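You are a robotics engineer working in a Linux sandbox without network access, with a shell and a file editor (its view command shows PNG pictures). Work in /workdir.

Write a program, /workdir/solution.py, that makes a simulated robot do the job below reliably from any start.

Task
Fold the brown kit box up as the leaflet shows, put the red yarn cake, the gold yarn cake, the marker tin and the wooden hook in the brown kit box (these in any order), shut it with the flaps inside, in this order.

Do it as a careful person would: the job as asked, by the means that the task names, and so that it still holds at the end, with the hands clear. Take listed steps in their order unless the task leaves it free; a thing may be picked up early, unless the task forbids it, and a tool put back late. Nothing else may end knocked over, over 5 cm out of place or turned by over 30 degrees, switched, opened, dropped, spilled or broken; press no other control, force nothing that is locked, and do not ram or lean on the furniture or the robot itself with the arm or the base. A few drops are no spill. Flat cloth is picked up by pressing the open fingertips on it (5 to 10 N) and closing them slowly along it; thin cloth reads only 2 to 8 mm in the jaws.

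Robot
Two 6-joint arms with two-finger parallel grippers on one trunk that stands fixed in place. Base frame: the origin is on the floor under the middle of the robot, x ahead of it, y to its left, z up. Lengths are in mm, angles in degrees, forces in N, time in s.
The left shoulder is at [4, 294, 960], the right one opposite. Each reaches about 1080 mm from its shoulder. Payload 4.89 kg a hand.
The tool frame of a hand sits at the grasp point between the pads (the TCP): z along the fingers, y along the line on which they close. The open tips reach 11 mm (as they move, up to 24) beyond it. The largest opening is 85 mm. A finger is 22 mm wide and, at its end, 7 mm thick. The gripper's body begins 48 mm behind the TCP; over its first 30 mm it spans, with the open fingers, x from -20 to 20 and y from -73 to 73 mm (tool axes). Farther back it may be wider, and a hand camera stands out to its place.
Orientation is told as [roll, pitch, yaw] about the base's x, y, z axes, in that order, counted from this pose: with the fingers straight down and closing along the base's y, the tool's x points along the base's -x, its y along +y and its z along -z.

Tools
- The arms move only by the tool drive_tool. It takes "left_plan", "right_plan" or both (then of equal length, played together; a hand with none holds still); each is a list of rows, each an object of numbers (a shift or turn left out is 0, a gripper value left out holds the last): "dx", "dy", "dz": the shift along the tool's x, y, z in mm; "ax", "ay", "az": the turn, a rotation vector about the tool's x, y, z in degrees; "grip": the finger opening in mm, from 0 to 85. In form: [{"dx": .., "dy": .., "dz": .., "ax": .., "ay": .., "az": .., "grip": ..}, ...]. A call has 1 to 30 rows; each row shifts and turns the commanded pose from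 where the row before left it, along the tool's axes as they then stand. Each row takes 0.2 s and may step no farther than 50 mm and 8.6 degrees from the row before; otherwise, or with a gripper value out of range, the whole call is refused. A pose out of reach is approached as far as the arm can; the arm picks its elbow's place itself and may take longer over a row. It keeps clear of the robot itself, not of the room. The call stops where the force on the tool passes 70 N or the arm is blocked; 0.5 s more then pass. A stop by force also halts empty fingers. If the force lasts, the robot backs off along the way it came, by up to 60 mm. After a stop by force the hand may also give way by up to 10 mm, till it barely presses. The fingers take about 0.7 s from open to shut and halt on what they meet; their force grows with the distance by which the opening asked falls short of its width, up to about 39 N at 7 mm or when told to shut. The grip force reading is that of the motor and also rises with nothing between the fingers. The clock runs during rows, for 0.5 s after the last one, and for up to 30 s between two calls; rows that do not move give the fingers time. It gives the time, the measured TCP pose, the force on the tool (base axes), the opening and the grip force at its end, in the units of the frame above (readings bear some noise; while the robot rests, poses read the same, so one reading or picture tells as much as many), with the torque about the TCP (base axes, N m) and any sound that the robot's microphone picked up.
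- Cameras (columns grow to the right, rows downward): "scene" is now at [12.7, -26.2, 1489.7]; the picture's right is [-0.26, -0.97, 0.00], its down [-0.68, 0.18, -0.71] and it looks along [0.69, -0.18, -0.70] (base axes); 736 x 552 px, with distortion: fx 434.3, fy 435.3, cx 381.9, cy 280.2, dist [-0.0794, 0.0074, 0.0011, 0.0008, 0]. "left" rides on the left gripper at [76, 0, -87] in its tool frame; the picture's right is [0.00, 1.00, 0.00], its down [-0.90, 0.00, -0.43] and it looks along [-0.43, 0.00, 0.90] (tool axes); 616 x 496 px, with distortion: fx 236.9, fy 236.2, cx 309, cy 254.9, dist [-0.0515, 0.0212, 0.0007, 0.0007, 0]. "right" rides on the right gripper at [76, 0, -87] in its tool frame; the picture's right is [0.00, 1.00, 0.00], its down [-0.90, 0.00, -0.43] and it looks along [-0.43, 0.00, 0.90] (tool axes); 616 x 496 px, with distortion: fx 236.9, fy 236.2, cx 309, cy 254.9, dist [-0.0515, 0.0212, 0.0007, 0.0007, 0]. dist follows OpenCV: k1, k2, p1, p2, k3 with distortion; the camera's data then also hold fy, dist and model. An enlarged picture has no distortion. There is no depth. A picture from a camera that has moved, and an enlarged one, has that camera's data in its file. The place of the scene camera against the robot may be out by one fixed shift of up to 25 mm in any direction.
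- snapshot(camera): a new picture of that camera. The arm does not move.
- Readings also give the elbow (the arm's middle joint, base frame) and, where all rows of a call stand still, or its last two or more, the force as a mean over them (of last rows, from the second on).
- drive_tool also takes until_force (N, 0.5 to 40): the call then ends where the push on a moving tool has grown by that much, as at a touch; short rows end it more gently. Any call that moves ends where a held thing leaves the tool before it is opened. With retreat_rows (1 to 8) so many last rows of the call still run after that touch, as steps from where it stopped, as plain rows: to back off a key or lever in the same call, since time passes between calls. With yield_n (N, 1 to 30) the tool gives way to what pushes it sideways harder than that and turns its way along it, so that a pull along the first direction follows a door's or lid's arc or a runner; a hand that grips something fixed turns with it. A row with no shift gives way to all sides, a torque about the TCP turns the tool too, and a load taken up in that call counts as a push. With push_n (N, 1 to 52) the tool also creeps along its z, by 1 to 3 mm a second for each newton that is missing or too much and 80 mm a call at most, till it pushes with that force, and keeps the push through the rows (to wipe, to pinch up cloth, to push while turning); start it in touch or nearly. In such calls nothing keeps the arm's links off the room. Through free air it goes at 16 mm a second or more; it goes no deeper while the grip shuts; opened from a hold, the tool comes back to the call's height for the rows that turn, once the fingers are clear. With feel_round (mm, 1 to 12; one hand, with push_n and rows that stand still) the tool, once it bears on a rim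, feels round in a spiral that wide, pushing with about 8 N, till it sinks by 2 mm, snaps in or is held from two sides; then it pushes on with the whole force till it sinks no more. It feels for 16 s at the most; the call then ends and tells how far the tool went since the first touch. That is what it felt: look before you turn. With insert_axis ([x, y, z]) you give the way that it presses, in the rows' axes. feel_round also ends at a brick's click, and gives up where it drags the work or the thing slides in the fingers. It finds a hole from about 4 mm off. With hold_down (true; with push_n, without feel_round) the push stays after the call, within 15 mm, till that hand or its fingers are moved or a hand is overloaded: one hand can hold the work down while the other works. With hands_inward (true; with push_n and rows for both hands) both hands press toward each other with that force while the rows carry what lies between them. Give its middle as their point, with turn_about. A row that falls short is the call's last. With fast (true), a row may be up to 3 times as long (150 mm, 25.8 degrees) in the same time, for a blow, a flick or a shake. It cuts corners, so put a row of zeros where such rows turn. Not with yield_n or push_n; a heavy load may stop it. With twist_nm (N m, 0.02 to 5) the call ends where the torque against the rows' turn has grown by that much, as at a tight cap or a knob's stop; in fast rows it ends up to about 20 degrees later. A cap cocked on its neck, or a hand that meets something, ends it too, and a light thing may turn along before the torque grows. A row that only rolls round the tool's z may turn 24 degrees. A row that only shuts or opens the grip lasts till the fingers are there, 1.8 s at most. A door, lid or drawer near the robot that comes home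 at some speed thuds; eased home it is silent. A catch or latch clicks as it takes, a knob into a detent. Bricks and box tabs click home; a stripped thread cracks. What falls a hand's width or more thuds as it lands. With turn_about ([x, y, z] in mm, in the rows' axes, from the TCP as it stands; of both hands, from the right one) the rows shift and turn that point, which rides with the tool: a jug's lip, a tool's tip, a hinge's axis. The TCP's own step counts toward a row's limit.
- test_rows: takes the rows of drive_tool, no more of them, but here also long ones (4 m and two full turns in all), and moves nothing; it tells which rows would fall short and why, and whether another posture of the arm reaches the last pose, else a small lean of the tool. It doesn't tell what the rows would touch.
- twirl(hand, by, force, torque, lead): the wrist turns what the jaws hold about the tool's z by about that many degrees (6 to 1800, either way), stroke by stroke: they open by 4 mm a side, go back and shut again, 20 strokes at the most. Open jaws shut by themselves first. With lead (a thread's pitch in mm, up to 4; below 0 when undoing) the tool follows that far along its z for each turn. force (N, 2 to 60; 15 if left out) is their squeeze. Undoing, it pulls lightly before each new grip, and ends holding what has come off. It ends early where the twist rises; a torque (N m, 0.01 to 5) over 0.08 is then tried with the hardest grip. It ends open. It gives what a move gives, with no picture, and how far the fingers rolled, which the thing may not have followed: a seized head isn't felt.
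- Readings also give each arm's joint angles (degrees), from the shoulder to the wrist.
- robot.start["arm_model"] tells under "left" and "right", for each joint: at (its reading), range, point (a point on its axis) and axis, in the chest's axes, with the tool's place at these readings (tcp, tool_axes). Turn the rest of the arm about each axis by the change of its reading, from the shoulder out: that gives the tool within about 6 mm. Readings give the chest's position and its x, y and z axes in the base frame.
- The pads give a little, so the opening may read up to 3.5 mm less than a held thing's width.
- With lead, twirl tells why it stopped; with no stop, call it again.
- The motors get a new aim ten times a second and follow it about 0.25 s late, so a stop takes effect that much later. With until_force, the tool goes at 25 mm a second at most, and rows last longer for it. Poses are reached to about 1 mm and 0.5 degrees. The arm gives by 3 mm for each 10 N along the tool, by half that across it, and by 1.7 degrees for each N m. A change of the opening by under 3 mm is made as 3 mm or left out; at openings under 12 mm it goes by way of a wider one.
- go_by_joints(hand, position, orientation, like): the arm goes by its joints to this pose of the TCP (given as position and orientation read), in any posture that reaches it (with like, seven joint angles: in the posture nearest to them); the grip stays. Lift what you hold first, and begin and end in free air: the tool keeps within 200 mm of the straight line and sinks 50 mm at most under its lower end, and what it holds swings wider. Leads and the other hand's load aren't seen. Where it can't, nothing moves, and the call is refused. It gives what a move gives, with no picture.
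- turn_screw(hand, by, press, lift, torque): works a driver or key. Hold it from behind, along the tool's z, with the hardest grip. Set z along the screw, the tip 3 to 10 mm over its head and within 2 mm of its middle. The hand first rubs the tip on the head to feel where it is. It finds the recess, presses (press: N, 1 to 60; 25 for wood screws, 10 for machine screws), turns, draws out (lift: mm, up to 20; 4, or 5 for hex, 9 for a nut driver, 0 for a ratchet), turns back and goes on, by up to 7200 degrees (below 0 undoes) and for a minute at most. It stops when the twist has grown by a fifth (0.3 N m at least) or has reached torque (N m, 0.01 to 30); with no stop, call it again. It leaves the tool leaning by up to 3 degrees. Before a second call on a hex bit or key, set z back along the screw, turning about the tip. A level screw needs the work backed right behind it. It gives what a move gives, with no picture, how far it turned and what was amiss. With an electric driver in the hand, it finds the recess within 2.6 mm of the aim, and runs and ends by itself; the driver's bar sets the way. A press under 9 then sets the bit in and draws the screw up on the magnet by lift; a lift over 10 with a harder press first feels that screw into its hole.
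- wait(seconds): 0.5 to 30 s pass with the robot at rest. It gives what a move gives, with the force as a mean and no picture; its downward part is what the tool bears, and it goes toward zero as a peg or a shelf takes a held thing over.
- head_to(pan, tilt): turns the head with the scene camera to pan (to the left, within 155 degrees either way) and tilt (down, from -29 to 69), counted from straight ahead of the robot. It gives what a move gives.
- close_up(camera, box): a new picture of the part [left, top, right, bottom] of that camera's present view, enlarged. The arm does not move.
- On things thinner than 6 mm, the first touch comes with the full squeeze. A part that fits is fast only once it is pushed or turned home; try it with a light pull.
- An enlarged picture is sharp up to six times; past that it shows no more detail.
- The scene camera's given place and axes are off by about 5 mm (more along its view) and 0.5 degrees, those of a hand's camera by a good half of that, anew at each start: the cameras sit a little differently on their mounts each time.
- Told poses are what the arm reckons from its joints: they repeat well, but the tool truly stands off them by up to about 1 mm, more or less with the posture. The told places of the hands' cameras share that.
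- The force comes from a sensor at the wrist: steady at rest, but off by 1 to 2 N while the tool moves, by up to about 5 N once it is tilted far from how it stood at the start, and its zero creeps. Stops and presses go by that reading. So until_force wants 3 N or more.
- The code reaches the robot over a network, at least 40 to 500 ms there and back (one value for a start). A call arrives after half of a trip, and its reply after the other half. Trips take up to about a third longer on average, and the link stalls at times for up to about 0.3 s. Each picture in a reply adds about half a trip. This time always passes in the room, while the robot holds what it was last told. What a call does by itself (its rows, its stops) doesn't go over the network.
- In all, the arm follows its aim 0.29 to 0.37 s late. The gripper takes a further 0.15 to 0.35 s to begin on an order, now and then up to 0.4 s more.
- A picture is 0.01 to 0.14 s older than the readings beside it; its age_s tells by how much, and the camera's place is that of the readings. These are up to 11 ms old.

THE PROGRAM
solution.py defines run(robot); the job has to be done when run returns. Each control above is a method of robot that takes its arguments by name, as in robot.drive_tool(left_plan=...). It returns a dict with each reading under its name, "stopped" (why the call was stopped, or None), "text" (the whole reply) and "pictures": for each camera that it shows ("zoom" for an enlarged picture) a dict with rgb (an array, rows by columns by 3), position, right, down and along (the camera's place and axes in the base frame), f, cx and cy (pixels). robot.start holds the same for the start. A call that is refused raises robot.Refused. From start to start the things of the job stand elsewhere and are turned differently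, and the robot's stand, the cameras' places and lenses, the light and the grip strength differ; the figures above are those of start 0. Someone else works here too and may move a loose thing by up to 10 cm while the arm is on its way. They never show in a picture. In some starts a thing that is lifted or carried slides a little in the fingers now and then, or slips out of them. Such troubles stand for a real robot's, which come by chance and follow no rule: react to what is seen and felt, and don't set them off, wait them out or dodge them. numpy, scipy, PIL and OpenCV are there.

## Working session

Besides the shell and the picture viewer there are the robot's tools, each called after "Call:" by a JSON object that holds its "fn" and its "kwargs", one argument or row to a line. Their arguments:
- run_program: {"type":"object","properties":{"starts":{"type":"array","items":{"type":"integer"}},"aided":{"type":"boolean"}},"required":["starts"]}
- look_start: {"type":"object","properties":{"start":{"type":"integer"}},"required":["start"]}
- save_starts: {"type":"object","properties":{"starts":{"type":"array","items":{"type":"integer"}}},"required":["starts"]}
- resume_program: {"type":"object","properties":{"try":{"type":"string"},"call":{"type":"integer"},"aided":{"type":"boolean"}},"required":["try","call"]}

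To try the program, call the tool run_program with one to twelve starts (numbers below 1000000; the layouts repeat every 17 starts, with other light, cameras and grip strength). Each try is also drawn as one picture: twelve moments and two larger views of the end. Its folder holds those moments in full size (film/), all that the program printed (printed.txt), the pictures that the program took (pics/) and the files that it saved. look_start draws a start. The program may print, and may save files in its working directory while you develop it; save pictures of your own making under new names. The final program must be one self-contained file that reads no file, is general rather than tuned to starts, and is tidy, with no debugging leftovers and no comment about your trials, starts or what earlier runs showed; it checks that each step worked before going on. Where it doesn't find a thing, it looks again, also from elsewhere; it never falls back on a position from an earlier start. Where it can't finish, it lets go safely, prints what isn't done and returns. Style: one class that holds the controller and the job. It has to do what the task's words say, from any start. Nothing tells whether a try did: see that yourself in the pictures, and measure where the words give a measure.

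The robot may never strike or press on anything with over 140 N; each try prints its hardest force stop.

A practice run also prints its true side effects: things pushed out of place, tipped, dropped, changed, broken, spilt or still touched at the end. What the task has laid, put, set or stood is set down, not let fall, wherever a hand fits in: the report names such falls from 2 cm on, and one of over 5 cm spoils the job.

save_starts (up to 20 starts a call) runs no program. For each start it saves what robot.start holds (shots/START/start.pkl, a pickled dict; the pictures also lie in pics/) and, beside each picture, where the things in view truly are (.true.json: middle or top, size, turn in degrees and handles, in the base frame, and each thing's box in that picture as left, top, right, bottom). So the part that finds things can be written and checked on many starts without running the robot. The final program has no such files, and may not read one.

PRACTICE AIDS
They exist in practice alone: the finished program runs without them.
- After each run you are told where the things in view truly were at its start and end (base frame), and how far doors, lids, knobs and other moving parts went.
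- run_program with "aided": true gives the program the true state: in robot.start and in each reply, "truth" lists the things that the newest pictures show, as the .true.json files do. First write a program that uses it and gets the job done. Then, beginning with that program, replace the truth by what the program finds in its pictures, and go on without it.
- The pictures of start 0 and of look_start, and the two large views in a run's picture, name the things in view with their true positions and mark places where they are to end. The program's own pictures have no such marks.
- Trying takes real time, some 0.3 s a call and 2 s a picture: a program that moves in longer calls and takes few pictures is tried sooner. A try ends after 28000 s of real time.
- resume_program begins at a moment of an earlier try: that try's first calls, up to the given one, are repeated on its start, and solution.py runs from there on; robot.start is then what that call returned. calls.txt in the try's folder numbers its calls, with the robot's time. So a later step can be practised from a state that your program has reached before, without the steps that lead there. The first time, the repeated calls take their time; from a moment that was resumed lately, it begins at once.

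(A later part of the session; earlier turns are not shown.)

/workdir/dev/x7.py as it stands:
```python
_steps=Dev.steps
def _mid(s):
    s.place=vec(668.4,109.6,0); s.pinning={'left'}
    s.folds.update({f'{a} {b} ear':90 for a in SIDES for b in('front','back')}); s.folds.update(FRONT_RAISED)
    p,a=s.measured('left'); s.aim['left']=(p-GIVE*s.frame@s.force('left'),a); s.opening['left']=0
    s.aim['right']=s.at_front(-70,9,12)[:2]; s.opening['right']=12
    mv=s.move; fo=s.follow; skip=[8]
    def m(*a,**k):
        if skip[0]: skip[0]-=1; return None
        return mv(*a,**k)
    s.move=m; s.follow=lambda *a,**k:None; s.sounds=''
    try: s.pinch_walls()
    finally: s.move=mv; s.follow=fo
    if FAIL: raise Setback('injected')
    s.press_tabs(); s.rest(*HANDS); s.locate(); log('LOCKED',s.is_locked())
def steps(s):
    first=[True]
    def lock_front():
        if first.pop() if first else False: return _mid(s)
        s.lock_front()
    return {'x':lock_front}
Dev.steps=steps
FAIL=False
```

```bash
cd /workdir && cut -c1-200 runs/077_start105/log.txt
```

```text
169 picture snapshot IW=86 FW=89 WT=81 LF=90 RF=90 LS=89 RS=89
== lock_front call 169 t=414 LS=89 LF=90 LB=92 RS=89 RF=90 RB=91 IW=86 FW=89 WT=81
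170 m<pinch R[-20.7 -69.    9.7] F[-0.5  5.8  1.2] g16 IW=97 WT=74
171 m<pinch R[-20.3 -72.4   9.6] F[-0.8  4.2  0.1] g9 IW=110 WT=70
172 m<pinch R[-20.2 -70.8   8.9] F[-0.2  0.2 -0.1] g14 IW=102 WT=77
173 approach<touch_down L[ 77.1 -77.9  95.8] F[1.4 2.2 0.3]
174 settle<approach L[ 75.9 -77.5  65.5] F[1.1 1.6 1. ]
175 settle<approach L[ 78.7 -75.4  67.9] F[1.  2.1 0.4]
176 touch_down<pin L[ 78.9 -75.6  58.4] F[1.1 2.4 0.8] STOP touch HEARD click, click IW=98 WT=81
177 push<pin L[ 79.  -75.   55.6] F[ 2.1  2.5 22.8] IW=91 WT=89
178 grip<press_tabs R[-21.  -71.8   9.3] F[ 0.8 -2.   0.2] g9 WT=91
179 push<press_tabs L[ 79.  -74.8  55. ] F[-0.9  3.2 34.2]
180 grip<press_tabs R[-20.3 -70.5   8.8] F[ 0.1 -0.1  0.3] g14 IW=87
181 grip<press_tabs R[-20.4 -70.7  10.2] F[ 0.2 -0.1  0.6] g30 WT=93
182 rest<_mid L[-271.2  365.2  246.5] F[1.  0.  0.2]
183 rest<_mid R[-339.4 -669.5  235.5] F[-0.2  0.   0.2]
184 picture<close_up close_up
  FIT 0.62 place[667.4 111.6  -0.6] moved[-1.   2.  -0.6] err[-0.6 -0.4  0.4]
  FIT 0.97 place[667.6 111.4  -0.6] moved[-0.8  1.8 -0.6] err[-0.4 -0.6  0.4]
  FOLDS {'front wall': 90, 'inner wall': 90}
LOCKED True
== end call 184 t=445 LS=89 LF=90 LB=92 RS=89 RF=90 RB=91 IW=87 FW=89 WT=93
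```

```bash
cd /workdir && sed -i 's/^FAIL=False/FAIL=True/' dev/x7.py && ./mk 71_105 lock_front --extra x7.py
```

```text
071_start105 call 168
```

Call:
{"fn": "resume_program", "kwargs": {
  "try": "069_start105",
  "call": 204,
  "aided": true
}}

```text
start 105: the program ran to its end; ended at 498 s after 43 calls; force stops 0; side effects: none; picture: runs/078_start105/film.png
truly, at the start (base frame, mm): brown kit box middle [831.0, -56.0, 741.0], turned 22.0 degrees; yarn cake middle [694.0, -236.0, 756.0], turned 94.0 degrees; brown kit box inside top [830.0, -55.0, 743.0], turned 22.0 degrees; yarn cake middle [867.0, -400.0, 756.0], turned -169.0 degrees; marker tin middle [892.0, -309.0, 749.0], turned 63.0 degrees; wooden hook middle [786.0, -368.0, 748.0], turned 80.0 degrees; brown kit box left lid wing middle [651.0, 89.0, 741.0], turned to 0.0 degrees (shut 90.0, open 0.0); brown kit box left back ear middle [679.0, -8.0, 741.0], turned to 0.0 degrees (shut 90.0, open 0.0); brown kit box lid flap middle [720.0, 214.0, 741.0], turned to 0.0 degrees (shut 90.0, open 0.0); brown kit box lid middle [755.0, 128.0, 741.0], turned to 0.0 degrees (shut 90.0, open 0.0); crown band middle [686.0, -695.0, 774.0], turned -90.0 degrees; brown kit box back wall middle [792.0, 39.0, 741.0], turned to -0.0 degrees (shut 90.0, open 0.0); brown kit box left side middle [718.0, -102.0, 741.0], turned to 0.0 degrees (shut 90.0, open 0.0); tall spike middle [837.0, -653.0, 780.0], turned 180.0 degrees; brown kit box left front ear middle [757.0, -197.0, 741.0], turned to -0.0 degrees (shut 90.0, open 0.0); brown kit box right lid wing middle [857.0, 174.0, 741.0], turned to 0.0 degrees (shut 90.0, open 0.0)
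truly, at the end (base frame, mm): brown kit box middle [668.0, 112.0, 742.0], turned -1.0 degrees; yarn cake middle [694.0, -236.0, 756.0], turned 94.0 degrees; brown kit box inside top [668.0, 114.0, 743.0], turned -1.0 degrees; yarn cake middle [867.0, -400.0, 756.0], turned -169.0 degrees; marker tin middle [892.0, -309.0, 749.0], turned 63.0 degrees; wooden hook middle [786.0, -368.0, 748.0], turned 80.0 degrees; brown kit box left lid wing middle [559.0, 316.0, 742.0], turned to 0.2 degrees (shut 90.0, open 0.0); brown kit box lid flap middle [672.0, 404.0, 742.0], turned to 0.1 degrees (shut 90.0, open 0.0); brown kit box lid middle [671.0, 311.0, 742.0], turned to -0.1 degrees (shut 90.0, open 0.0); brown kit box left back ear middle [601.0, 185.0, 767.0], turned to 91.7 degrees (shut 90.0, open 0.0); crown band middle [686.0, -695.0, 774.0], turned -90.0 degrees
truly, parts that move: brown kit box left lid wing turns from 90 (shut) to 0 (open) degrees: 0 at the start, 0 to 0.2 on the way, 0.2 at the end; brown kit box left back ear turns from 90 (shut) to 0 (open) degrees: 0 at the start, 0 to 91.7 on the way, 91.7 at the end; brown kit box lid flap turns from 90 (shut) to 0 (open) degrees: 0 at the start, 0 to 0.1 on the way, 0.1 at the end; brown kit box lid turns from 90 (shut) to 0 (open) degrees: 0 at the start, -0.3 to 0 on the way, -0.1 at the end; brown kit box back wall turns from 90 (shut) to 0 (open) degrees: -0 at the start, -0.3 to 0.3 on the way, 0 at the end; brown kit box left side turns from 90 (shut) to 0 (open) degrees: 0 at the start, 0 to 89.6 on the way, 89.6 at the end; brown kit box left front ear turns from 90 (shut) to 0 (open) degrees: -0 at the start, -0 to 89.6 on the way, 89.6 at the end; brown kit box right lid wing turns from 90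 (shut) to 0 (open) degrees: 0 at the start, 0 to 0.3 on the way, 0.3 at the end
lock_front setback: injected
The box is folded, packed and shut.
```

```bash
cd /workdir && cut -c1-170 runs/078_start105/log.txt
```

```text
169 picture snapshot IW=86 FW=89 WT=81 LF=90 LS=89 RS=89
== lock_front call 169 t=414 LS=89 LF=90 LB=92 RS=89 RF=91 RB=91 IW=86 FW=89 WT=81
170 m<pinch R[-20.7 -69.    9.7] F[0.7 6.3 0.2] g16 IW=97 WT=74
171 m<pinch R[-20.3 -72.4   9.6] F[-0.7  4.2  0.6] g9 IW=110 WT=70
172 m<pinch R[-20.2 -70.8   8.9] F[-0.4  0.   0.1] g14 IW=102 WT=77
SETBACK injected
173 grip<back_off R[-20.6 -71.1  10.7] F[-0.3  0.3  0.3] g34
174 withdraw<back_off R[-20.9 -71.6  40.7] F[-0.2 -0.1  0.4] g34
175 rest<withdraw R[-340.1 -669.   235.7] F[-0.1 -0.2  0.5]
176 withdraw<back_off L[-3.6 35.  20.4] F[0.7 1.6 0.2]
177 rest<withdraw L[-268.2  367.   228.2] F[ 1.1 -0.1  0. ]
178 picture<close_up close_up
  FIT 0.63 place[666.9 110.5  -0.2] moved[-1.5  0.9 -0.2] err[-1.1  0.5 -0.2]
  FIT 0.99 place[667.1 110.3  -0.2] moved[-1.3  0.7 -0.2] err[-0.9  0.3 -0.2]
  FOLDS {'front wall': 90, 'inner wall': 90}
179 approach<touch_down L[ 0.2 35.9 94.7] F[0.8 1.9 0.4]
180 settle<approach L[ 0.1 36.  12.4] F[0.8 2.2 0.9]
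181 settle<approach L[-0.  35.  13.3] F[1.1 1.9 0.3]
182 touch_down<pin L[-0.1 34.9  5.9] F[1.1 1.9 1. ] STOP touch WT=78
183 push<pin L[-0. 35.  5.] F[ 1.2 -1.8 34.2] IW=101
184 picture<close_up close_up
  FIT 0.74 place[667.5 110.3  -0.2] moved[ 0.4  0.  -0. ] err[-0.5  0.3 -0.2]
185 approach<catch_roll R[ -21.8 -115.6   99.3] F[-0.4 -0.8  2.1] g40
186 settle<approach R[ -21.2 -116.3   44.1] F[-0.4 -0.4  2.3] g40
187 settle<approach R[ -20.1 -115.7   44.3] F[ 0.  -0.5  2.1] g40
188 catch_roll<lock_front R[-20.1 -58.9  42. ] F[-0.4 -0.   0.6] g40
189 pinch_walls<lock_front R[-19.8 -59.   21.9] F[-0.1 -0.4  0.5] g40
190 pinch<pinch_walls R[-19.5 -62.3  21.5] F[-0.2  0.4  0.4] g32
191 pinch<pinch_walls R[-19.5 -65.7  21.9] F[-0.2  0.4  0.3] g24
192 pinch<pinch_walls R[-19.9 -69.3  22.1] F[-0.1  0.1  0.4] g18
193 pinch<pinch_walls R[-19.7 -71.7  21.8] F[-0.4  0.2  0.5] g13
194 pinch<pinch_walls R[-19.8 -65.8  21.8] F[-0.4 -0.4  0.3] g28
195 pinch<pinch_walls R[-19.8 -65.4   8.1] F[-0.1 -0.   0.5] g28
196 pinch<pinch_walls R[-19.7 -68.5   8.6] F[-0.1  0.4  0.6] g18
197 pinch<pinch_walls R[-20.1 -70.9   9. ] F[ 0.5 -2.8  0.4] g13
198 pinch<<genexpr> R[-19.7 -72.5   8.3] F[ 0.7 -2.5  0.6] g9
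199 pinch<pinch_walls R[-19.4 -71.2   8.5] F[-0.3 -0.1  0.3] g14 WT=80
200 approach<touch_down L[ 76.1 -77.8  95.7] F[1.1 1.8 0.3]
201 settle<approach L[ 76.4 -77.   65. ] F[0.9 2.2 0.3]
202 settle<approach L[ 77.7 -75.9  67.5] F[0.8 2.2 0.1]
203 touch_down<pin L[ 77.7 -75.7  58.4] F[1.4 2.5 1.8] STOP touch IW=99
204 push<pin L[ 78.1 -75.7  55.7] F[ 1.8  2.6 23.2] HEARD click, click IW=93 WT=87
205 grip<press_tabs R[-19.8 -71.9   8.9] F[ 0.3 -2.6  0.3] g9 IW=91 WT=90
206 push<press_tabs L[ 77.9 -75.   55.1] F[-0.8  2.5 35.8]
207 grip<press_tabs R[-19.3 -70.5   8.6] F[-0.4 -0.   0.2] g14 IW=88 WT=91
208 grip<press_tabs R[-19.6 -70.7   9.9] F[-0.2  0.1  0.2] g30
209 rest<lock_front L[-270.1  364.   247.4] F[ 0.5 -0.6 -0.3]
210 rest<lock_front R[-335.4 -669.8  236.4] F[-0.1 -0.   0.3]
211 picture<close_up close_up
  FIT 0.74 place[667.6 112.3  -0.7] moved[ 0.1  2.  -0.5] err[-0.4  0.3  0.3]
  FIT 0.98 place[667.6 112.1  -0.7] moved[ 0.1  1.8 -0.4] err[-0.4  0.1  0.3]
  FOLDS {'front wall': 90, 'inner wall': 90}
== end call 211 t=497 LS=89 LF=90 LB=92 RS=89 RF=91 RB=91 IW=88 FW=89 WT=91
```

```bash
cd /workdir
./mk
```

```text
(no output)
```

Call:
{"fn": "run_program", "kwargs": {
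  "starts": [106,107,108,109,110,111,112,113,114,115,116],
  "aided": true
}}

```text
start 106: the program ran to its end; ended at 923 s after 429 calls; force stops 0; side effects: none; picture: runs/079_start106/film.png
truly, at the start (base frame, mm): brown kit box middle [758.0, -176.0, 741.0], turned 21.0 degrees; yarn cake middle [715.0, -472.0, 756.0], turned 114.0 degrees; brown kit box inside top [757.0, -174.0, 743.0], turned 21.0 degrees; yarn cake middle [655.0, -396.0, 756.0], turned 104.0 degrees; marker tin middle [617.0, -506.0, 749.0], turned 123.0 degrees; wooden hook middle [806.0, -528.0, 748.0], turned -95.0 degrees; brown kit box left lid wing middle [582.0, -26.0, 741.0], turned to 0.0 degrees (shut 90.0, open 0.0); brown kit box left back ear middle [608.0, -123.0, 741.0], turned to 0.0 degrees (shut 90.0, open 0.0); brown kit box lid middle [688.0, 11.0, 741.0], turned to 0.0 degrees (shut 90.0, open 0.0); brown kit box left side middle [644.0, -219.0, 741.0], turned to 0.0 degrees (shut 90.0, open 0.0); brown kit box lid flap middle [655.0, 97.0, 741.0], turned to 0.0 degrees (shut 90.0, open 0.0); brown kit box back wall middle [722.0, -80.0, 741.0], turned to -0.0 degrees (shut 90.0, open 0.0); brown kit box left front ear middle [680.0, -315.0, 741.0], turned to -0.0 degrees (shut 90.0, open 0.0); brown kit box right lid wing middle [791.0, 53.0, 741.0], turned to 0.0 degrees (shut 90.0, open 0.0); crown band middle [686.0, -795.0, 774.0], turned -90.0 degrees; brown kit box right back ear middle [836.0, -37.0, 741.0], turned to 0.0 degrees (shut 90.0, open 0.0)
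truly, at the end (base frame, mm): brown kit box middle [675.0, 0.0, 741.0], turned -1.0 degrees; brown kit box inside top [675.0, 2.0, 743.0], turned -1.0 degrees
truly, parts that move: brown kit box left lid wing turns from 90 (shut) to 0 (open) degrees: 0 at the start, 0 to 170.6 on the way, 98.1 at the end; brown kit box left back ear turns from 90 (shut) to 0 (open) degrees: 0 at the start, -11.8 to 160.8 on the way, 89.4 at the end; brown kit box lid turns from 90 (shut) to 0 (open) degrees: 0 at the start, -0.2 to 92.9 on the way, 92.9 at the end; brown kit box left side turns from 90 (shut) to 0 (open) degrees: 0 at the start, 0 to 140.3 on the way, 89.7 at the end; brown kit box lid flap turns from 90 (shut) to 0 (open) degrees: 0 at the start, 0 to 109.2 on the way, 86.8 at the end; brown kit box back wall turns from 90 (shut) to 0 (open) degrees: -0 at the start, -1.1 to 90.5 on the way, 87.6 at the end; brown kit box left front ear turns from 90 (shut) to 0 (open) degrees: -0 at the start, -11.8 to 163.7 on the way, 89.6 at the end; brown kit box right lid wing turns from 90 (shut) to 0 (open) degrees: 0 at the start, 0 to 169.9 on the way, 97.9 at the end
The box is folded, packed and shut.

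start 107: the program ran to its end; ended at 884 s after 431 calls; force stops 0; side effects: none; picture: runs/079_start107/film.png
truly, at the start (base frame, mm): brown kit box middle [712.0, -63.0, 741.0], turned -29.0 degrees; yarn cake middle [938.0, -336.0, 756.0], turned 137.0 degrees; brown kit box inside top [713.0, -61.0, 743.0], turned -29.0 degrees; yarn cake middle [637.0, -393.0, 756.0], turned 40.0 degrees; marker tin middle [921.0, -228.0, 749.0], turned -149.0 degrees; wooden hook middle [754.0, -342.0, 748.0], turned -19.0 degrees; brown kit box left back ear middle [655.0, 86.0, 741.0], turned to 0.0 degrees (shut 90.0, open 0.0); brown kit box left side middle [606.0, -3.0, 741.0], turned to 0.0 degrees (shut 90.0, open 0.0); brown kit box back wall middle [762.0, 26.0, 741.0], turned to -0.0 degrees (shut 90.0, open 0.0); brown kit box left lid wing middle [714.0, 168.0, 741.0], turned to 0.0 degrees (shut 90.0, open 0.0); brown kit box left front ear middle [556.0, -93.0, 741.0], turned to -0.0 degrees (shut 90.0, open 0.0); brown kit box lid middle [809.0, 111.0, 741.0], turned to 0.0 degrees (shut 90.0, open 0.0); brown kit box front wall middle [662.0, -152.0, 741.0], turned to -0.0 degrees (shut 90.0, open 0.0); brown kit box wall top middle [648.0, -177.0, 741.0], turned to -0.0 degrees (shut 90.0, open 0.0); crown band middle [686.0, -645.0, 774.0], turned -90.0 degrees; brown kit box right back ear middle [868.0, -33.0, 741.0], turned to 0.0 degrees (shut 90.0, open 0.0)
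truly, at the end (base frame, mm): brown kit box middle [671.0, 153.0, 741.0], turned -2.0 degrees; brown kit box inside top [671.0, 155.0, 743.0], turned -2.0 degrees; brown kit box left back ear middle [605.0, 228.0, 767.0], turned to 89.5 degrees (shut 90.0, open 0.0); brown kit box left lid wing middle [583.0, 159.0, 773.0], turned to 98.8 degrees (shut 90.0, open 0.0); brown kit box left side middle [575.0, 156.0, 767.0], turned to 89.7 degrees (shut 90.0, open 0.0); brown kit box back wall middle [674.0, 231.0, 767.0], turned to 87.6 degrees (shut 90.0, open 0.0); crown band middle [686.0, -645.0, 774.0], turned -90.0 degrees
truly, parts that move: brown kit box left back ear turns from 90 (shut) to 0 (open) degrees: 0 at the start, -16.7 to 162.8 on the way, 89.5 at the end; brown kit box left side turns from 90 (shut) to 0 (open) degrees: 0 at the start, 0 to 142.2 on the way, 89.7 at the end; brown kit box back wall turns from 90 (shut) to 0 (open) degrees: -0 at the start, -0.1 to 90.5 on the way, 87.6 at the end; brown kit box left lid wing turns from 90 (shut) to 0 (open) degrees: 0 at the start, 0 to 172 on the way, 98.8 at the end; brown kit box left front ear turns from 90 (shut) to 0 (open) degrees: -0 at the start, -16.7 to 161.5 on the way, 89.6 at the end; brown kit box lid turns from 90 (shut) to 0 (open) degrees: 0 at the start, -0.2 to 92.8 on the way, 92.8 at the end; brown kit box front wall turns from 90 (shut) to 0 (open) degrees: -0 at the start, -0.1 to 92.4 on the way, 89.5 at the end; brown kit box wall top turns from 90 (shut) to 0 (open) degrees: -0 at the start, -0.1 to 97 on the way, 93.6 at the end
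The box is folded, packed and shut.

start 108: the program ran to its end; ended at 923 s after 432 calls; force stops 0; side effects: none; picture: runs/079_start108/film.png
truly, at the start (base frame, mm): brown kit box middle [768.0, -53.0, 741.0], turned -4.0 degrees; yarn cake middle [612.0, -308.0, 756.0], turned -72.0 degrees; brown kit box inside top [768.0, -51.0, 743.0], turned -4.0 degrees; yarn cake middle [903.0, -375.0, 756.0], turned 109.0 degrees; marker tin middle [777.0, -304.0, 749.0], turned -22.0 degrees; wooden hook middle [745.0, -465.0, 748.0], turned 100.0 degrees; brown kit box left back ear middle [653.0, 56.0, 741.0], turned to 0.0 degrees (shut 90.0, open 0.0); brown kit box left lid wing middle [669.0, 156.0, 741.0], turned to 0.0 degrees (shut 90.0, open 0.0); brown kit box left side middle [646.0, -45.0, 741.0], turned to 0.0 degrees (shut 90.0, open 0.0); brown kit box back wall middle [774.0, 49.0, 741.0], turned to -0.0 degrees (shut 90.0, open 0.0); brown kit box lid middle [780.0, 146.0, 741.0], turned to 0.0 degrees (shut 90.0, open 0.0); brown kit box lid flap middle [786.0, 238.0, 741.0], turned to 0.0 degrees (shut 90.0, open 0.0); brown kit box left front ear middle [639.0, -147.0, 741.0], turned to -0.0 degrees (shut 90.0, open 0.0); crown band middle [686.0, -745.0, 774.0], turned -90.0 degrees; brown kit box right lid wing middle [892.0, 142.0, 741.0], turned to 0.0 degrees (shut 90.0, open 0.0); brown kit box right back ear middle [896.0, 41.0, 741.0], turned to 0.0 degrees (shut 90.0, open 0.0)
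truly, at the end (base frame, mm): brown kit box middle [672.0, 59.0, 741.0], turned -1.0 degrees; brown kit box inside top [672.0, 61.0, 743.0], turned -1.0 degrees
truly, parts that move: brown kit box left back ear turns from 90 (shut) to 0 (open) degrees: 0 at the start, -12.9 to 162.5 on the way, 89.9 at the end; brown kit box left lid wing turns from 90 (shut) to 0 (open) degrees: 0 at the start, 0 to 172 on the way, 99.2 at the end; brown kit box left side turns from 90 (shut) to 0 (open) degrees: 0 at the start, -0.1 to 140.8 on the way, 89.7 at the end; brown kit box back wall turns from 90 (shut) to 0 (open) degrees: -0 at the start, -0.5 to 90.5 on the way, 87.6 at the end; brown kit box lid turns from 90 (shut) to 0 (open) degrees: 0 at the start, -0.2 to 92.5 on the way, 92.5 at the end; brown kit box lid flap turns from 90 (shut) to 0 (open) degrees: 0 at the start, 0 to 110.7 on the way, 87.2 at the end; brown kit box left front ear turns from 90 (shut) to 0 (open) degrees: -0 at the start, -12.9 to 161.7 on the way, 89.6 at the end; brown kit box right lid wing turns from 90 (shut) to 0 (open) degrees: 0 at the start, 0 to 170.9 on the way, 98.5 at the end
The box is folded, packed and shut.

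start 109: the program ran to its end; ended at 870 s after 430 calls; force stops 0; side effects: none; picture: runs/079_start109/film.png
truly, at the start (base frame, mm): brown kit box middle [756.0, -63.0, 741.0], turned -24.0 degrees; yarn cake middle [777.0, -493.0, 756.0], turned 155.0 degrees; brown kit box inside top [756.0, -62.0, 743.0], turned -24.0 degrees; yarn cake middle [807.0, -337.0, 756.0], turned 25.0 degrees; marker tin middle [674.0, -321.0, 749.0], turned 159.0 degrees; wooden hook middle [903.0, -429.0, 748.0], turned -71.0 degrees; brown kit box left side middle [644.0, -14.0, 741.0], turned to 0.0 degrees (shut 90.0, open 0.0); brown kit box left front ear middle [603.0, -108.0, 741.0], turned to -0.0 degrees (shut 90.0, open 0.0); brown kit box left back ear middle [685.0, 79.0, 741.0], turned to 0.0 degrees (shut 90.0, open 0.0); brown kit box front wall middle [714.0, -157.0, 741.0], turned to -0.0 degrees (shut 90.0, open 0.0); brown kit box wall top middle [703.0, -183.0, 741.0], turned to -0.0 degrees (shut 90.0, open 0.0); brown kit box inner wall middle [691.0, -209.0, 741.0], turned to -0.0 degrees (shut 90.0, open 0.0); brown kit box back wall middle [797.0, 30.0, 741.0], turned to -0.0 degrees (shut 90.0, open 0.0); brown kit box left lid wing middle [736.0, 167.0, 741.0], turned to 0.0 degrees (shut 90.0, open 0.0); brown kit box lid middle [836.0, 119.0, 741.0], turned to 0.0 degrees (shut 90.0, open 0.0); brown kit box right side middle [867.0, -113.0, 741.0], turned to 0.0 degrees (shut 90.0, open 0.0)
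truly, at the end (base frame, mm): brown kit box middle [723.0, 104.0, 741.0], turned -3.0 degrees; brown kit box inside top [723.0, 106.0, 743.0], turned -3.0 degrees
truly, parts that move: brown kit box left side turns from 90 (shut) to 0 (open) degrees: 0 at the start, -0.1 to 140.9 on the way, 89.8 at the end; brown kit box left front ear turns from 90 (shut) to 0 (open) degrees: -0 at the start, -13.1 to 161.6 on the way, 89.6 at the end; brown kit box left back ear turns from 90 (shut) to 0 (open) degrees: 0 at the start, -13.1 to 162.9 on the way, 89.7 at the end; brown kit box front wall turns from 90 (shut) to 0 (open) degrees: -0 at the start, -0.1 to 92.4 on the way, 89.5 at the end; brown kit box wall top turns from 90 (shut) to 0 (open) degrees: -0 at the start, -0.1 to 98.2 on the way, 93.8 at the end; brown kit box inner wall turns from 90 (shut) to 0 (open) degrees: -0 at the start, -0 to 108.7 on the way, 85.4 at the end; brown kit box back wall turns from 90 (shut) to 0 (open) degrees: -0 at the start, -0.9 to 90.5 on the way, 87.6 at the end; brown kit box left lid wing turns from 90 (shut) to 0 (open) degrees: 0 at the start, 0 to 171.5 on the way, 98.5 at the end
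The box is folded, packed and shut.

start 110: the program ran to its end; ended at 1006 s after 469 calls; force stops 0; side effects: none; picture: runs/079_start110/film.png
truly, at the start (base frame, mm): brown kit box middle [787.0, -94.0, 741.0], turned -2.0 degrees; yarn cake middle [690.0, -488.0, 756.0], turned -102.0 degrees; brown kit box inside top [787.0, -92.0, 743.0], turned -2.0 degrees; yarn cake middle [699.0, -349.0, 756.0], turned 90.0 degrees; marker tin middle [886.0, -425.0, 749.0], turned -83.0 degrees; wooden hook middle [806.0, -506.0, 748.0], turned -83.0 degrees; brown kit box left back ear middle [669.0, 12.0, 741.0], turned to 0.0 degrees (shut 90.0, open 0.0); brown kit box left side middle [665.0, -90.0, 741.0], turned to 0.0 degrees (shut 90.0, open 0.0); brown kit box left lid wing middle [682.0, 112.0, 741.0], turned to 0.0 degrees (shut 90.0, open 0.0); brown kit box left front ear middle [662.0, -192.0, 741.0], turned to -0.0 degrees (shut 90.0, open 0.0); brown kit box back wall middle [790.0, 8.0, 741.0], turned to -0.0 degrees (shut 90.0, open 0.0); crown band middle [736.0, -745.0, 774.0], turned -90.0 degrees; brown kit box lid middle [793.0, 105.0, 741.0], turned to 0.0 degrees (shut 90.0, open 0.0); brown kit box inner wall middle [782.0, -253.0, 741.0], turned to -0.0 degrees (shut 90.0, open 0.0); brown kit box front wall middle [784.0, -196.0, 741.0], turned to -0.0 degrees (shut 90.0, open 0.0); brown kit box wall top middle [783.0, -225.0, 741.0], turned to -0.0 degrees (shut 90.0, open 0.0)
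truly, at the end (base frame, mm): brown kit box middle [720.0, 57.0, 741.0], turned 0.0 degrees; brown kit box inside top [720.0, 59.0, 743.0], turned 0.0 degrees
truly, parts that move: brown kit box left back ear turns from 90 (shut) to 0 (open) degrees: 0 at the start, -11.8 to 162.8 on the way, 90 at the end; brown kit box left side turns from 90 (shut) to 0 (open) degrees: 0 at the start, -0.1 to 140.3 on the way, 89.4 at the end; brown kit box left lid wing turns from 90 (shut) to 0 (open) degrees: 0 at the start, 0 to 169.8 on the way, 97.9 at the end; brown kit box left front ear turns from 90 (shut) to 0 (open) degrees: -0 at the start, -11.8 to 161.8 on the way, 89.6 at the end; brown kit box back wall turns from 90 (shut) to 0 (open) degrees: -0 at the start, -0.6 to 90.5 on the way, 87.7 at the end; brown kit box lid turns from 90 (shut) to 0 (open) degrees: 0 at the start, -0.2 to 93 on the way, 93 at the end; brown kit box inner wall turns from 90 (shut) to 0 (open) degrees: -0 at the start, -0 to 108.6 on the way, 88.5 at the end; brown kit box front wall turns from 90 (shut) to 0 (open) degrees: -0 at the start, -0 to 92.2 on the way, 89.4 at the end
fold_sides setback: the far side did not come up
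marker setback: the marker tin slipped out of the fingers
The box is folded, packed and shut.

start 111: the program ran to its end; ended at 851 s after 430 calls; force stops 0; side effects: none; picture: runs/079_start111/film.png
truly, at the start (base frame, mm): brown kit box middle [692.0, -36.0, 741.0], turned -10.0 degrees; yarn cake middle [713.0, -415.0, 756.0], turned -119.0 degrees; brown kit box inside top [692.0, -34.0, 743.0], turned -10.0 degrees; yarn cake middle [812.0, -242.0, 756.0], turned 148.0 degrees; marker tin middle [637.0, -366.0, 749.0], turned 102.0 degrees; wooden hook middle [847.0, -337.0, 748.0], turned 157.0 degrees; crown band middle [686.0, -645.0, 774.0], turned -90.0 degrees; brown kit box inner wall middle [664.0, -193.0, 741.0], turned to -0.0 degrees (shut 90.0, open 0.0); brown kit box left side middle [572.0, -15.0, 741.0], turned to 0.0 degrees (shut 90.0, open 0.0); brown kit box left back ear middle [590.0, 86.0, 741.0], turned to 0.0 degrees (shut 90.0, open 0.0); brown kit box wall top middle [669.0, -165.0, 741.0], turned to -0.0 degrees (shut 90.0, open 0.0); brown kit box left front ear middle [554.0, -116.0, 741.0], turned to -0.0 degrees (shut 90.0, open 0.0); tall spike middle [837.0, -603.0, 780.0], turned -180.0 degrees; brown kit box back wall middle [710.0, 65.0, 741.0], turned to -0.0 degrees (shut 90.0, open 0.0); brown kit box front wall middle [674.0, -137.0, 741.0], turned to -0.0 degrees (shut 90.0, open 0.0); brown kit box left lid wing middle [618.0, 183.0, 741.0], turned to 0.0 degrees (shut 90.0, open 0.0)
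truly, at the end (base frame, mm): brown kit box middle [666.0, 154.0, 741.0], turned 0.0 degrees; brown kit box inside top [666.0, 156.0, 743.0], turned 0.0 degrees; brown kit box left back ear middle [598.0, 227.0, 767.0], turned to 89.4 degrees (shut 90.0, open 0.0); brown kit box back wall middle [666.0, 232.0, 767.0], turned to 87.6 degrees (shut 90.0, open 0.0); brown kit box left lid wing middle [577.0, 158.0, 773.0], turned to 98.3 degrees (shut 90.0, open 0.0); brown kit box left side middle [570.0, 153.0, 767.0], turned to 89.3 degrees (shut 90.0, open 0.0); crown band middle [686.0, -645.0, 774.0], turned -90.0 degrees
truly, parts that move: brown kit box inner wall turns from 90 (shut) to 0 (open) degrees: -0 at the start, -0 to 108.9 on the way, 89.4 at the end; brown kit box left side turns from 90 (shut) to 0 (open) degrees: 0 at the start, 0 to 141.9 on the way, 89.3 at the end; brown kit box left back ear turns from 90 (shut) to 0 (open) degrees: 0 at the start, -15.7 to 162.3 on the way, 89.4 at the end; brown kit box wall top turns from 90 (shut) to 0 (open) degrees: -0 at the start, -0.1 to 97.6 on the way, 89.8 at the end; brown kit box left front ear turns from 90 (shut) to 0 (open) degrees: -0 at the start, -15.8 to 163.4 on the way, 89.6 at the end; brown kit box back wall turns from 90 (shut) to 0 (open) degrees: -0 at the start, -0.7 to 90.5 on the way, 87.6 at the end; brown kit box front wall turns from 90 (shut) to 0 (open) degrees: -0 at the start, -0 to 92.3 on the way, 89.4 at the end; brown kit box left lid wing turns from 90 (shut) to 0 (open) degrees: 0 at the start, 0 to 172 on the way, 98.3 at the end
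The box is folded, packed and shut.

start 112: the program ran to its end; ended at 893 s after 439 calls; force stops 0; side effects: none; picture: runs/079_start112/film.png
truly, at the start (base frame, mm): brown kit box middle [673.0, 12.0, 741.0], turned -8.0 degrees; yarn cake middle [874.0, -339.0, 756.0], turned 108.0 degrees; brown kit box inside top [674.0, 13.0, 743.0], turned -8.0 degrees; yarn cake middle [804.0, -201.0, 756.0], turned -22.0 degrees; marker tin middle [633.0, -292.0, 749.0], turned -176.0 degrees; wooden hook middle [724.0, -377.0, 748.0], turned -65.0 degrees; brown kit box left back ear middle [567.0, 129.0, 741.0], turned to 0.0 degrees (shut 90.0, open 0.0); brown kit box left side middle [552.0, 29.0, 741.0], turned to -0.0 degrees (shut 90.0, open 0.0); brown kit box left lid wing middle [591.0, 228.0, 741.0], turned to 0.0 degrees (shut 90.0, open 0.0); brown kit box back wall middle [687.0, 113.0, 741.0], turned to -0.0 degrees (shut 90.0, open 0.0); crown band middle [686.0, -645.0, 774.0], turned -90.0 degrees; brown kit box left front ear middle [538.0, -73.0, 741.0], turned to -0.0 degrees (shut 90.0, open 0.0); brown kit box lid middle [701.0, 209.0, 741.0], turned to 0.0 degrees (shut 90.0, open 0.0); brown kit box inner wall middle [651.0, -146.0, 741.0], turned to -0.0 degrees (shut 90.0, open 0.0); brown kit box front wall middle [659.0, -90.0, 741.0], turned to -0.0 degrees (shut 90.0, open 0.0); tall spike middle [837.0, -603.0, 780.0], turned -180.0 degrees
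truly, at the end (base frame, mm): brown kit box middle [676.0, 159.0, 741.0], turned -1.0 degrees; brown kit box inside top [676.0, 160.0, 743.0], turned -1.0 degrees; brown kit box left back ear middle [609.0, 234.0, 767.0], turned to 89.5 degrees (shut 90.0, open 0.0); brown kit box left lid wing middle [587.0, 165.0, 771.0], turned to 98.1 degrees (shut 90.0, open 0.0); brown kit box left side middle [579.0, 161.0, 767.0], turned to 89.6 degrees (shut 90.0, open 0.0); crown band middle [686.0, -645.0, 774.0], turned -90.0 degrees; brown kit box back wall middle [677.0, 236.0, 767.0], turned to 87.7 degrees (shut 90.0, open 0.0)
truly, parts that move: brown kit box left back ear turns from 90 (shut) to 0 (open) degrees: 0 at the start, -12.4 to 161.8 on the way, 89.5 at the end; brown kit box left side turns from 90 (shut) to 0 (open) degrees: -0 at the start, -0 to 140.6 on the way, 89.6 at the end; brown kit box left lid wing turns from 90 (shut) to 0 (open) degrees: 0 at the start, 0 to 170.8 on the way, 98.1 at the end; brown kit box back wall turns from 90 (shut) to 0 (open) degrees: -0 at the start, -0.3 to 90.5 on the way, 87.7 at the end; brown kit box left front ear turns from 90 (shut) to 0 (open) degrees: -0 at the start, -12.4 to 163.2 on the way, 89.6 at the end; brown kit box lid turns from 90 (shut) to 0 (open) degrees: 0 at the start, -0.2 to 93.8 on the way, 93.8 at the end; brown kit box inner wall turns from 90 (shut) to 0 (open) degrees: -0 at the start, -0 to 109 on the way, 85.8 at the end; brown kit box front wall turns from 90 (shut) to 0 (open) degrees: -0 at the start, -0 to 92.5 on the way, 89.5 at the end
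marker setback: the marker tin was lost from sight
The box is folded, packed and shut.

start 113: the program ran to its end; ended at 853 s after 427 calls; force stops 0; side effects: none; picture: runs/079_start113/film.png
truly, at the start (base frame, mm): brown kit box middle [776.0, 46.0, 741.0], turned 7.0 degrees; yarn cake middle [719.0, -202.0, 756.0], turned -92.0 degrees; brown kit box inside top [776.0, 48.0, 743.0], turned 7.0 degrees; yarn cake middle [793.0, -227.0, 756.0], turned -127.0 degrees; marker tin middle [876.0, -491.0, 749.0], turned 177.0 degrees; wooden hook middle [711.0, -445.0, 748.0], turned 95.0 degrees; brown kit box left back ear middle [643.0, 133.0, 741.0], turned to 0.0 degrees (shut 90.0, open 0.0); brown kit box left lid wing middle [641.0, 234.0, 741.0], turned to 0.0 degrees (shut 90.0, open 0.0); brown kit box left side middle [655.0, 32.0, 741.0], turned to 0.0 degrees (shut 90.0, open 0.0); brown kit box back wall middle [764.0, 148.0, 741.0], turned to -0.0 degrees (shut 90.0, open 0.0); brown kit box lid middle [752.0, 244.0, 741.0], turned to 0.0 degrees (shut 90.0, open 0.0); brown kit box left front ear middle [668.0, -70.0, 741.0], turned to -0.0 degrees (shut 90.0, open 0.0); brown kit box lid flap middle [741.0, 336.0, 741.0], turned to 0.0 degrees (shut 90.0, open 0.0); brown kit box front wall middle [789.0, -55.0, 741.0], turned to -0.0 degrees (shut 90.0, open 0.0); crown band middle [736.0, -695.0, 774.0], turned -90.0 degrees; brown kit box wall top middle [792.0, -84.0, 741.0], turned to -0.0 degrees (shut 90.0, open 0.0)
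truly, at the end (base frame, mm): brown kit box middle [720.0, 103.0, 741.0], turned 0.0 degrees; brown kit box inside top [720.0, 105.0, 743.0], turned 0.0 degrees
truly, parts that move: brown kit box left back ear turns from 90 (shut) to 0 (open) degrees: 0 at the start, -8.7 to 163.8 on the way, 89.4 at the end; brown kit box left lid wing turns from 90 (shut) to 0 (open) degrees: 0 at the start, 0 to 170.1 on the way, 97.1 at the end; brown kit box left side turns from 90 (shut) to 0 (open) degrees: 0 at the start, 0 to 138.8 on the way, 89.6 at the end; brown kit box back wall turns from 90 (shut) to 0 (open) degrees: -0 at the start, -0.2 to 90.5 on the way, 87.6 at the end; brown kit box lid turns from 90 (shut) to 0 (open) degrees: 0 at the start, -0.2 to 92.6 on the way, 92.6 at the end; brown kit box left front ear turns from 90 (shut) to 0 (open) degrees: -0 at the start, -8.7 to 162.8 on the way, 89.6 at the end; brown kit box lid flap turns from 90 (shut) to 0 (open) degrees: 0 at the start, 0 to 111.6 on the way, 87.1 at the end; brown kit box front wall turns from 90 (shut) to 0 (open) degrees: -0 at the start, -0 to 92.7 on the way, 89.4 at the end
The box is folded, packed and shut.

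start 114: the program ran to its end; ended at 808 s after 429 calls; force stops 0; side effects: none; picture: runs/079_start114/film.png
truly, at the start (base frame, mm): brown kit box middle [756.0, 13.0, 741.0], turned -10.0 degrees; yarn cake middle [779.0, -251.0, 756.0], turned 60.0 degrees; brown kit box inside top [756.0, 14.0, 743.0], turned -10.0 degrees; yarn cake middle [670.0, -338.0, 756.0], turned 162.0 degrees; marker tin middle [662.0, -424.0, 749.0], turned 80.0 degrees; wooden hook middle [894.0, -479.0, 748.0], turned -16.0 degrees; brown kit box left side middle [635.0, 34.0, 741.0], turned to 0.0 degrees (shut 90.0, open 0.0); brown kit box left back ear middle [653.0, 134.0, 741.0], turned to 0.0 degrees (shut 90.0, open 0.0); brown kit box left front ear middle [618.0, -67.0, 741.0], turned to -0.0 degrees (shut 90.0, open 0.0); crown band middle [736.0, -695.0, 774.0], turned -90.0 degrees; brown kit box left lid wing middle [680.0, 231.0, 741.0], turned to 0.0 degrees (shut 90.0, open 0.0); brown kit box back wall middle [773.0, 113.0, 741.0], turned to -0.0 degrees (shut 90.0, open 0.0); brown kit box front wall middle [738.0, -88.0, 741.0], turned to -0.0 degrees (shut 90.0, open 0.0); brown kit box lid middle [790.0, 209.0, 741.0], turned to 0.0 degrees (shut 90.0, open 0.0); brown kit box wall top middle [733.0, -117.0, 741.0], turned to -0.0 degrees (shut 90.0, open 0.0); tall spike middle [887.0, -653.0, 780.0], turned -180.0 degrees
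truly, at the end (base frame, mm): brown kit box middle [719.0, 108.0, 741.0], turned -1.0 degrees; brown kit box inside top [719.0, 110.0, 743.0], turned -1.0 degrees
truly, parts that move: brown kit box left side turns from 90 (shut) to 0 (open) degrees: 0 at the start, 0 to 141 on the way, 89.5 at the end; brown kit box left back ear turns from 90 (shut) to 0 (open) degrees: 0 at the start, -13.2 to 162.6 on the way, 89.4 at the end; brown kit box left front ear turns from 90 (shut) to 0 (open) degrees: -0 at the start, -13.2 to 163 on the way, 89.6 at the end; brown kit box left lid wing turns from 90 (shut) to 0 (open) degrees: 0 at the start, 0 to 172 on the way, 98.4 at the end; brown kit box back wall turns from 90 (shut) to 0 (open) degrees: -0 at the start, -0.6 to 90.5 on the way, 87.7 at the end; brown kit box front wall turns from 90 (shut) to 0 (open) degrees: -0 at the start, -0.1 to 92.6 on the way, 89.4 at the end; brown kit box lid turns from 90 (shut) to 0 (open) degrees: 0 at the start, -0.2 to 93.8 on the way, 93.8 at the end; brown kit box wall top turns from 90 (shut) to 0 (open) degrees: -0 at the start, -0.1 to 96.9 on the way, 92.1 at the end
The box is folded, packed and shut.

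start 115: the program ran to its end; ended at 936 s after 441 calls; force stops 0; side effects: none; picture: runs/079_start115/film.png
truly, at the start (base frame, mm): brown kit box middle [708.0, -168.0, 741.0], turned 33.0 degrees; yarn cake middle [792.0, -590.0, 756.0], turned -5.0 degrees; brown kit box inside top [707.0, -167.0, 743.0], turned 33.0 degrees; yarn cake middle [784.0, -448.0, 756.0], turned -37.0 degrees; marker tin middle [618.0, -437.0, 749.0], turned -84.0 degrees; wooden hook middle [845.0, -463.0, 748.0], turned 87.0 degrees; brown kit box lid middle [600.0, -1.0, 741.0], turned to -0.0 degrees (shut 90.0, open 0.0); brown kit box back wall middle [652.0, -82.0, 741.0], turned to -0.0 degrees (shut 90.0, open 0.0); brown kit box right lid wing middle [692.0, 62.0, 741.0], turned to 0.0 degrees (shut 90.0, open 0.0); brown kit box lid flap middle [550.0, 77.0, 741.0], turned to 0.0 degrees (shut 90.0, open 0.0); brown kit box left lid wing middle [504.0, -58.0, 741.0], turned to 0.0 degrees (shut 90.0, open 0.0); brown kit box right back ear middle [755.0, -17.0, 741.0], turned to 0.0 degrees (shut 90.0, open 0.0); brown kit box left back ear middle [550.0, -149.0, 741.0], turned to 0.0 degrees (shut 90.0, open 0.0); brown kit box right side middle [810.0, -102.0, 741.0], turned to -0.0 degrees (shut 90.0, open 0.0); brown kit box left side middle [605.0, -234.0, 741.0], turned to 0.0 degrees (shut 90.0, open 0.0); brown kit box left front ear middle [661.0, -320.0, 741.0], turned to -0.0 degrees (shut 90.0, open 0.0)
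truly, at the end (base frame, mm): brown kit box middle [669.0, 3.0, 741.0], turned 1.0 degrees; brown kit box inside top [669.0, 5.0, 743.0], turned 1.0 degrees
truly, parts that move: brown kit box lid turns from 90 (shut) to 0 (open) degrees: -0 at the start, -0.2 to 93.2 on the way, 93.2 at the end; brown kit box back wall turns from 90 (shut) to 0 (open) degrees: -0 at the start, -0.9 to 90.6 on the way, 87.7 at the end; brown kit box right lid wing turns from 90 (shut) to 0 (open) degrees: 0 at the start, 0 to 172 on the way, 99.4 at the end; brown kit box lid flap turns from 90 (shut) to 0 (open) degrees: 0 at the start, 0 to 112 on the way, 86.6 at the end; brown kit box left lid wing turns from 90 (shut) to 0 (open) degrees: 0 at the start, 0 to 171.5 on the way, 98.9 at the end; brown kit box right back ear turns from 90 (shut) to 0 (open) degrees: 0 at the start, -12 to 160.7 on the way, 89.4 at the end; brown kit box left back ear turns from 90 (shut) to 0 (open) degrees: 0 at the start, -12.9 to 165.7 on the way, 89.4 at the end; brown kit box right side turns from 90 (shut) to 0 (open) degrees: -0 at the start, -0 to 140.4 on the way, 89.4 at the end
The box is folded, packed and shut.

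start 116: the program ran to its end; ended at 835 s after 440 calls; force stops 0; side effects: none; picture: runs/079_start116/film.png
truly, at the start (base frame, mm): brown kit box middle [717.0, -133.0, 741.0], turned 0.0 degrees; yarn cake middle [915.0, -256.0, 756.0], turned -2.0 degrees; brown kit box inside top [717.0, -131.0, 743.0], turned 0.0 degrees; yarn cake middle [791.0, -392.0, 756.0], turned -81.0 degrees; marker tin middle [694.0, -400.0, 749.0], turned 138.0 degrees; wooden hook middle [654.0, -506.0, 748.0], turned -166.0 degrees; brown kit box left back ear middle [595.0, -32.0, 741.0], turned to 0.0 degrees (shut 90.0, open 0.0); brown kit box left lid wing middle [605.0, 69.0, 741.0], turned to 0.0 degrees (shut 90.0, open 0.0); brown kit box left side middle [595.0, -133.0, 741.0], turned to 0.0 degrees (shut 90.0, open 0.0); brown kit box back wall middle [717.0, -30.0, 741.0], turned to -0.0 degrees (shut 90.0, open 0.0); brown kit box lid middle [716.0, 67.0, 741.0], turned to 0.0 degrees (shut 90.0, open 0.0); brown kit box lid flap middle [716.0, 159.0, 741.0], turned to 0.0 degrees (shut 90.0, open 0.0); brown kit box left front ear middle [596.0, -236.0, 741.0], turned to -0.0 degrees (shut 90.0, open 0.0); brown kit box right lid wing middle [828.0, 70.0, 741.0], turned to 0.0 degrees (shut 90.0, open 0.0); brown kit box right back ear middle [839.0, -30.0, 741.0], turned to 0.0 degrees (shut 90.0, open 0.0); brown kit box front wall middle [718.0, -235.0, 741.0], turned to -0.0 degrees (shut 90.0, open 0.0)
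truly, at the end (base frame, mm): brown kit box middle [673.0, 98.0, 741.0], turned 0.0 degrees; brown kit box inside top [673.0, 99.0, 743.0], turned 0.0 degrees; brown kit box left back ear middle [605.0, 172.0, 767.0], turned to 89.5 degrees (shut 90.0, open 0.0); crown band middle [686.0, -695.0, 774.0], turned -90.0 degrees
truly, parts that move: brown kit box left back ear turns from 90 (shut) to 0 (open) degrees: 0 at the start, -14.8 to 163.5 on the way, 89.5 at the end; brown kit box left lid wing turns from 90 (shut) to 0 (open) degrees: 0 at the start, 0 to 172 on the way, 98.6 at the end; brown kit box left side turns from 90 (shut) to 0 (open) degrees: 0 at the start, -0.1 to 141.8 on the way, 89.7 at the end; brown kit box back wall turns from 90 (shut) to 0 (open) degrees: -0 at the start, -0.1 to 90.5 on the way, 87.6 at the end; brown kit box lid turns from 90 (shut) to 0 (open) degrees: 0 at the start, -0.2 to 92.7 on the way, 92.7 at the end; brown kit box lid flap turns from 90 (shut) to 0 (open) degrees: 0 at the start, 0 to 108.9 on the way, 87 at the end; brown kit box left front ear turns from 90 (shut) to 0 (open) degrees: -0 at the start, -14.9 to 162.3 on the way, 89.6 at the end; brown kit box right lid wing turns from 90 (shut) to 0 (open) degrees: 0 at the start, 0 to 172 on the way, 98.5 at the end
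red setback: the red yarn cake was lost from sight
The box is folded, packed and shut.
```

```bash
cd /workdir; ./sm 79 | cut -c1-260; for d in runs/079_*; do echo -n "$(basename $d): pinches $(grep -c 'pinch<<genexpr' $d/log.txt) presses $(grep -c 'push<press_tabs' $d/log.txt)"; echo " maxF $(grep -o 'F\[[^]]*\]' $d/log.txt | tr -d 'F[]' | awk '{f=sqrt($1*$1+$2*$2+$3*$3); if(f>m)m=f} END{print m}')"; done
```

```text
--- 106
== end call 429 t=922 LS=90 LF=90 LB=90 RS=90 RF=90 RB=90 IW=86 WT=93 FW=90 FL=87 LW=98 RW=98 LID=93 BW=88
--- 107
== end call 431 t=884 LS=90 LF=90 LB=90 RS=90 RF=90 RB=90 IW=85 WT=94 FW=90 FL=87 LW=99 RW=99 LID=92 BW=88
--- 108
== end call 432 t=922 LS=89 LF=90 LB=90 RS=89 RF=90 RB=91 IW=87 WT=93 FW=90 FL=87 LW=99 RW=99 LID=92 BW=88
--- 109
== end call 430 t=870 LS=89 LF=90 LB=90 RS=89 RF=90 RB=90 IW=85 WT=94 FW=90 FL=88 LW=99 RW=99 LID=92 BW=88
--- 110
fold_sides: SETBACK the far side did not come up
marker: SETBACK the marker tin slipped out of the fingers
== end call 469 t=1006 LS=88 LF=90 LB=90 RS=88 RF=90 RB=91 IW=89 WT=90 FW=90 FL=87 LW=98 RW=99 LID=93 BW=87
--- 111
== end call 430 t=851 LS=89 LF=90 LB=89 RS=89 RF=90 RB=89 IW=90 WT=90 FW=90 FL=87 LW=99 RW=98 LID=93 BW=88
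--- 112
marker: SETBACK the marker tin was lost from sight
== end call 439 t=892 LS=90 LF=90 LB=89 RS=90 RF=90 RB=89 IW=86 WT=93 FW=90 FL=86 LW=98 RW=99 LID=94 BW=86
--- 113
== end call 427 t=853 LS=88 LF=90 LB=89 RS=88 RF=90 RB=90 IW=88 WT=92 FW=90 FL=87 LW=98 RW=99 LID=92 BW=87
--- 114
== end call 429 t=808 LS=90 LF=90 LB=90 RS=90 RF=90 RB=91 IW=88 WT=91 FW=90 FL=86 LW=99 RW=98 LID=94 BW=88
--- 115
== end call 441 t=935 LS=88 LF=90 LB=90 RS=88 RF=90 RB=90 IW=90 WT=89 FW=90 FL=87 LW=99 RW=100 LID=93 BW=88
--- 116
red: SETBACK the red yarn cake was lost from sight
== end call 440 t=834 LS=89 LF=91 LB=89 RS=89 RF=90 RB=90 IW=85 WT=94 FW=90 FL=87 LW=99 RW=99 LID=93 BW=87
079_start106: pinches 1 presses 1 maxF 35.1962
079_start107: pinches 2 presses 1 maxF 35.2001
079_start108: pinches 1 presses 1 maxF 34.9484
079_start109: pinches 2 presses 1 maxF 36.6466
079_start110: pinches 1 presses 1 maxF 36.448
079_start111: pinches 1 presses 1 maxF 36.8004
079_start112: pinches 1 presses 1 maxF 35.347
079_start113: pinches 1 presses 1 maxF 35.4584
079_start114: pinches 1 presses 1 maxF 36.7536
079_start115: pinches 1 presses 1 maxF 35.2349
079_start116: pinches 1 presses 1 maxF 34.9663
```

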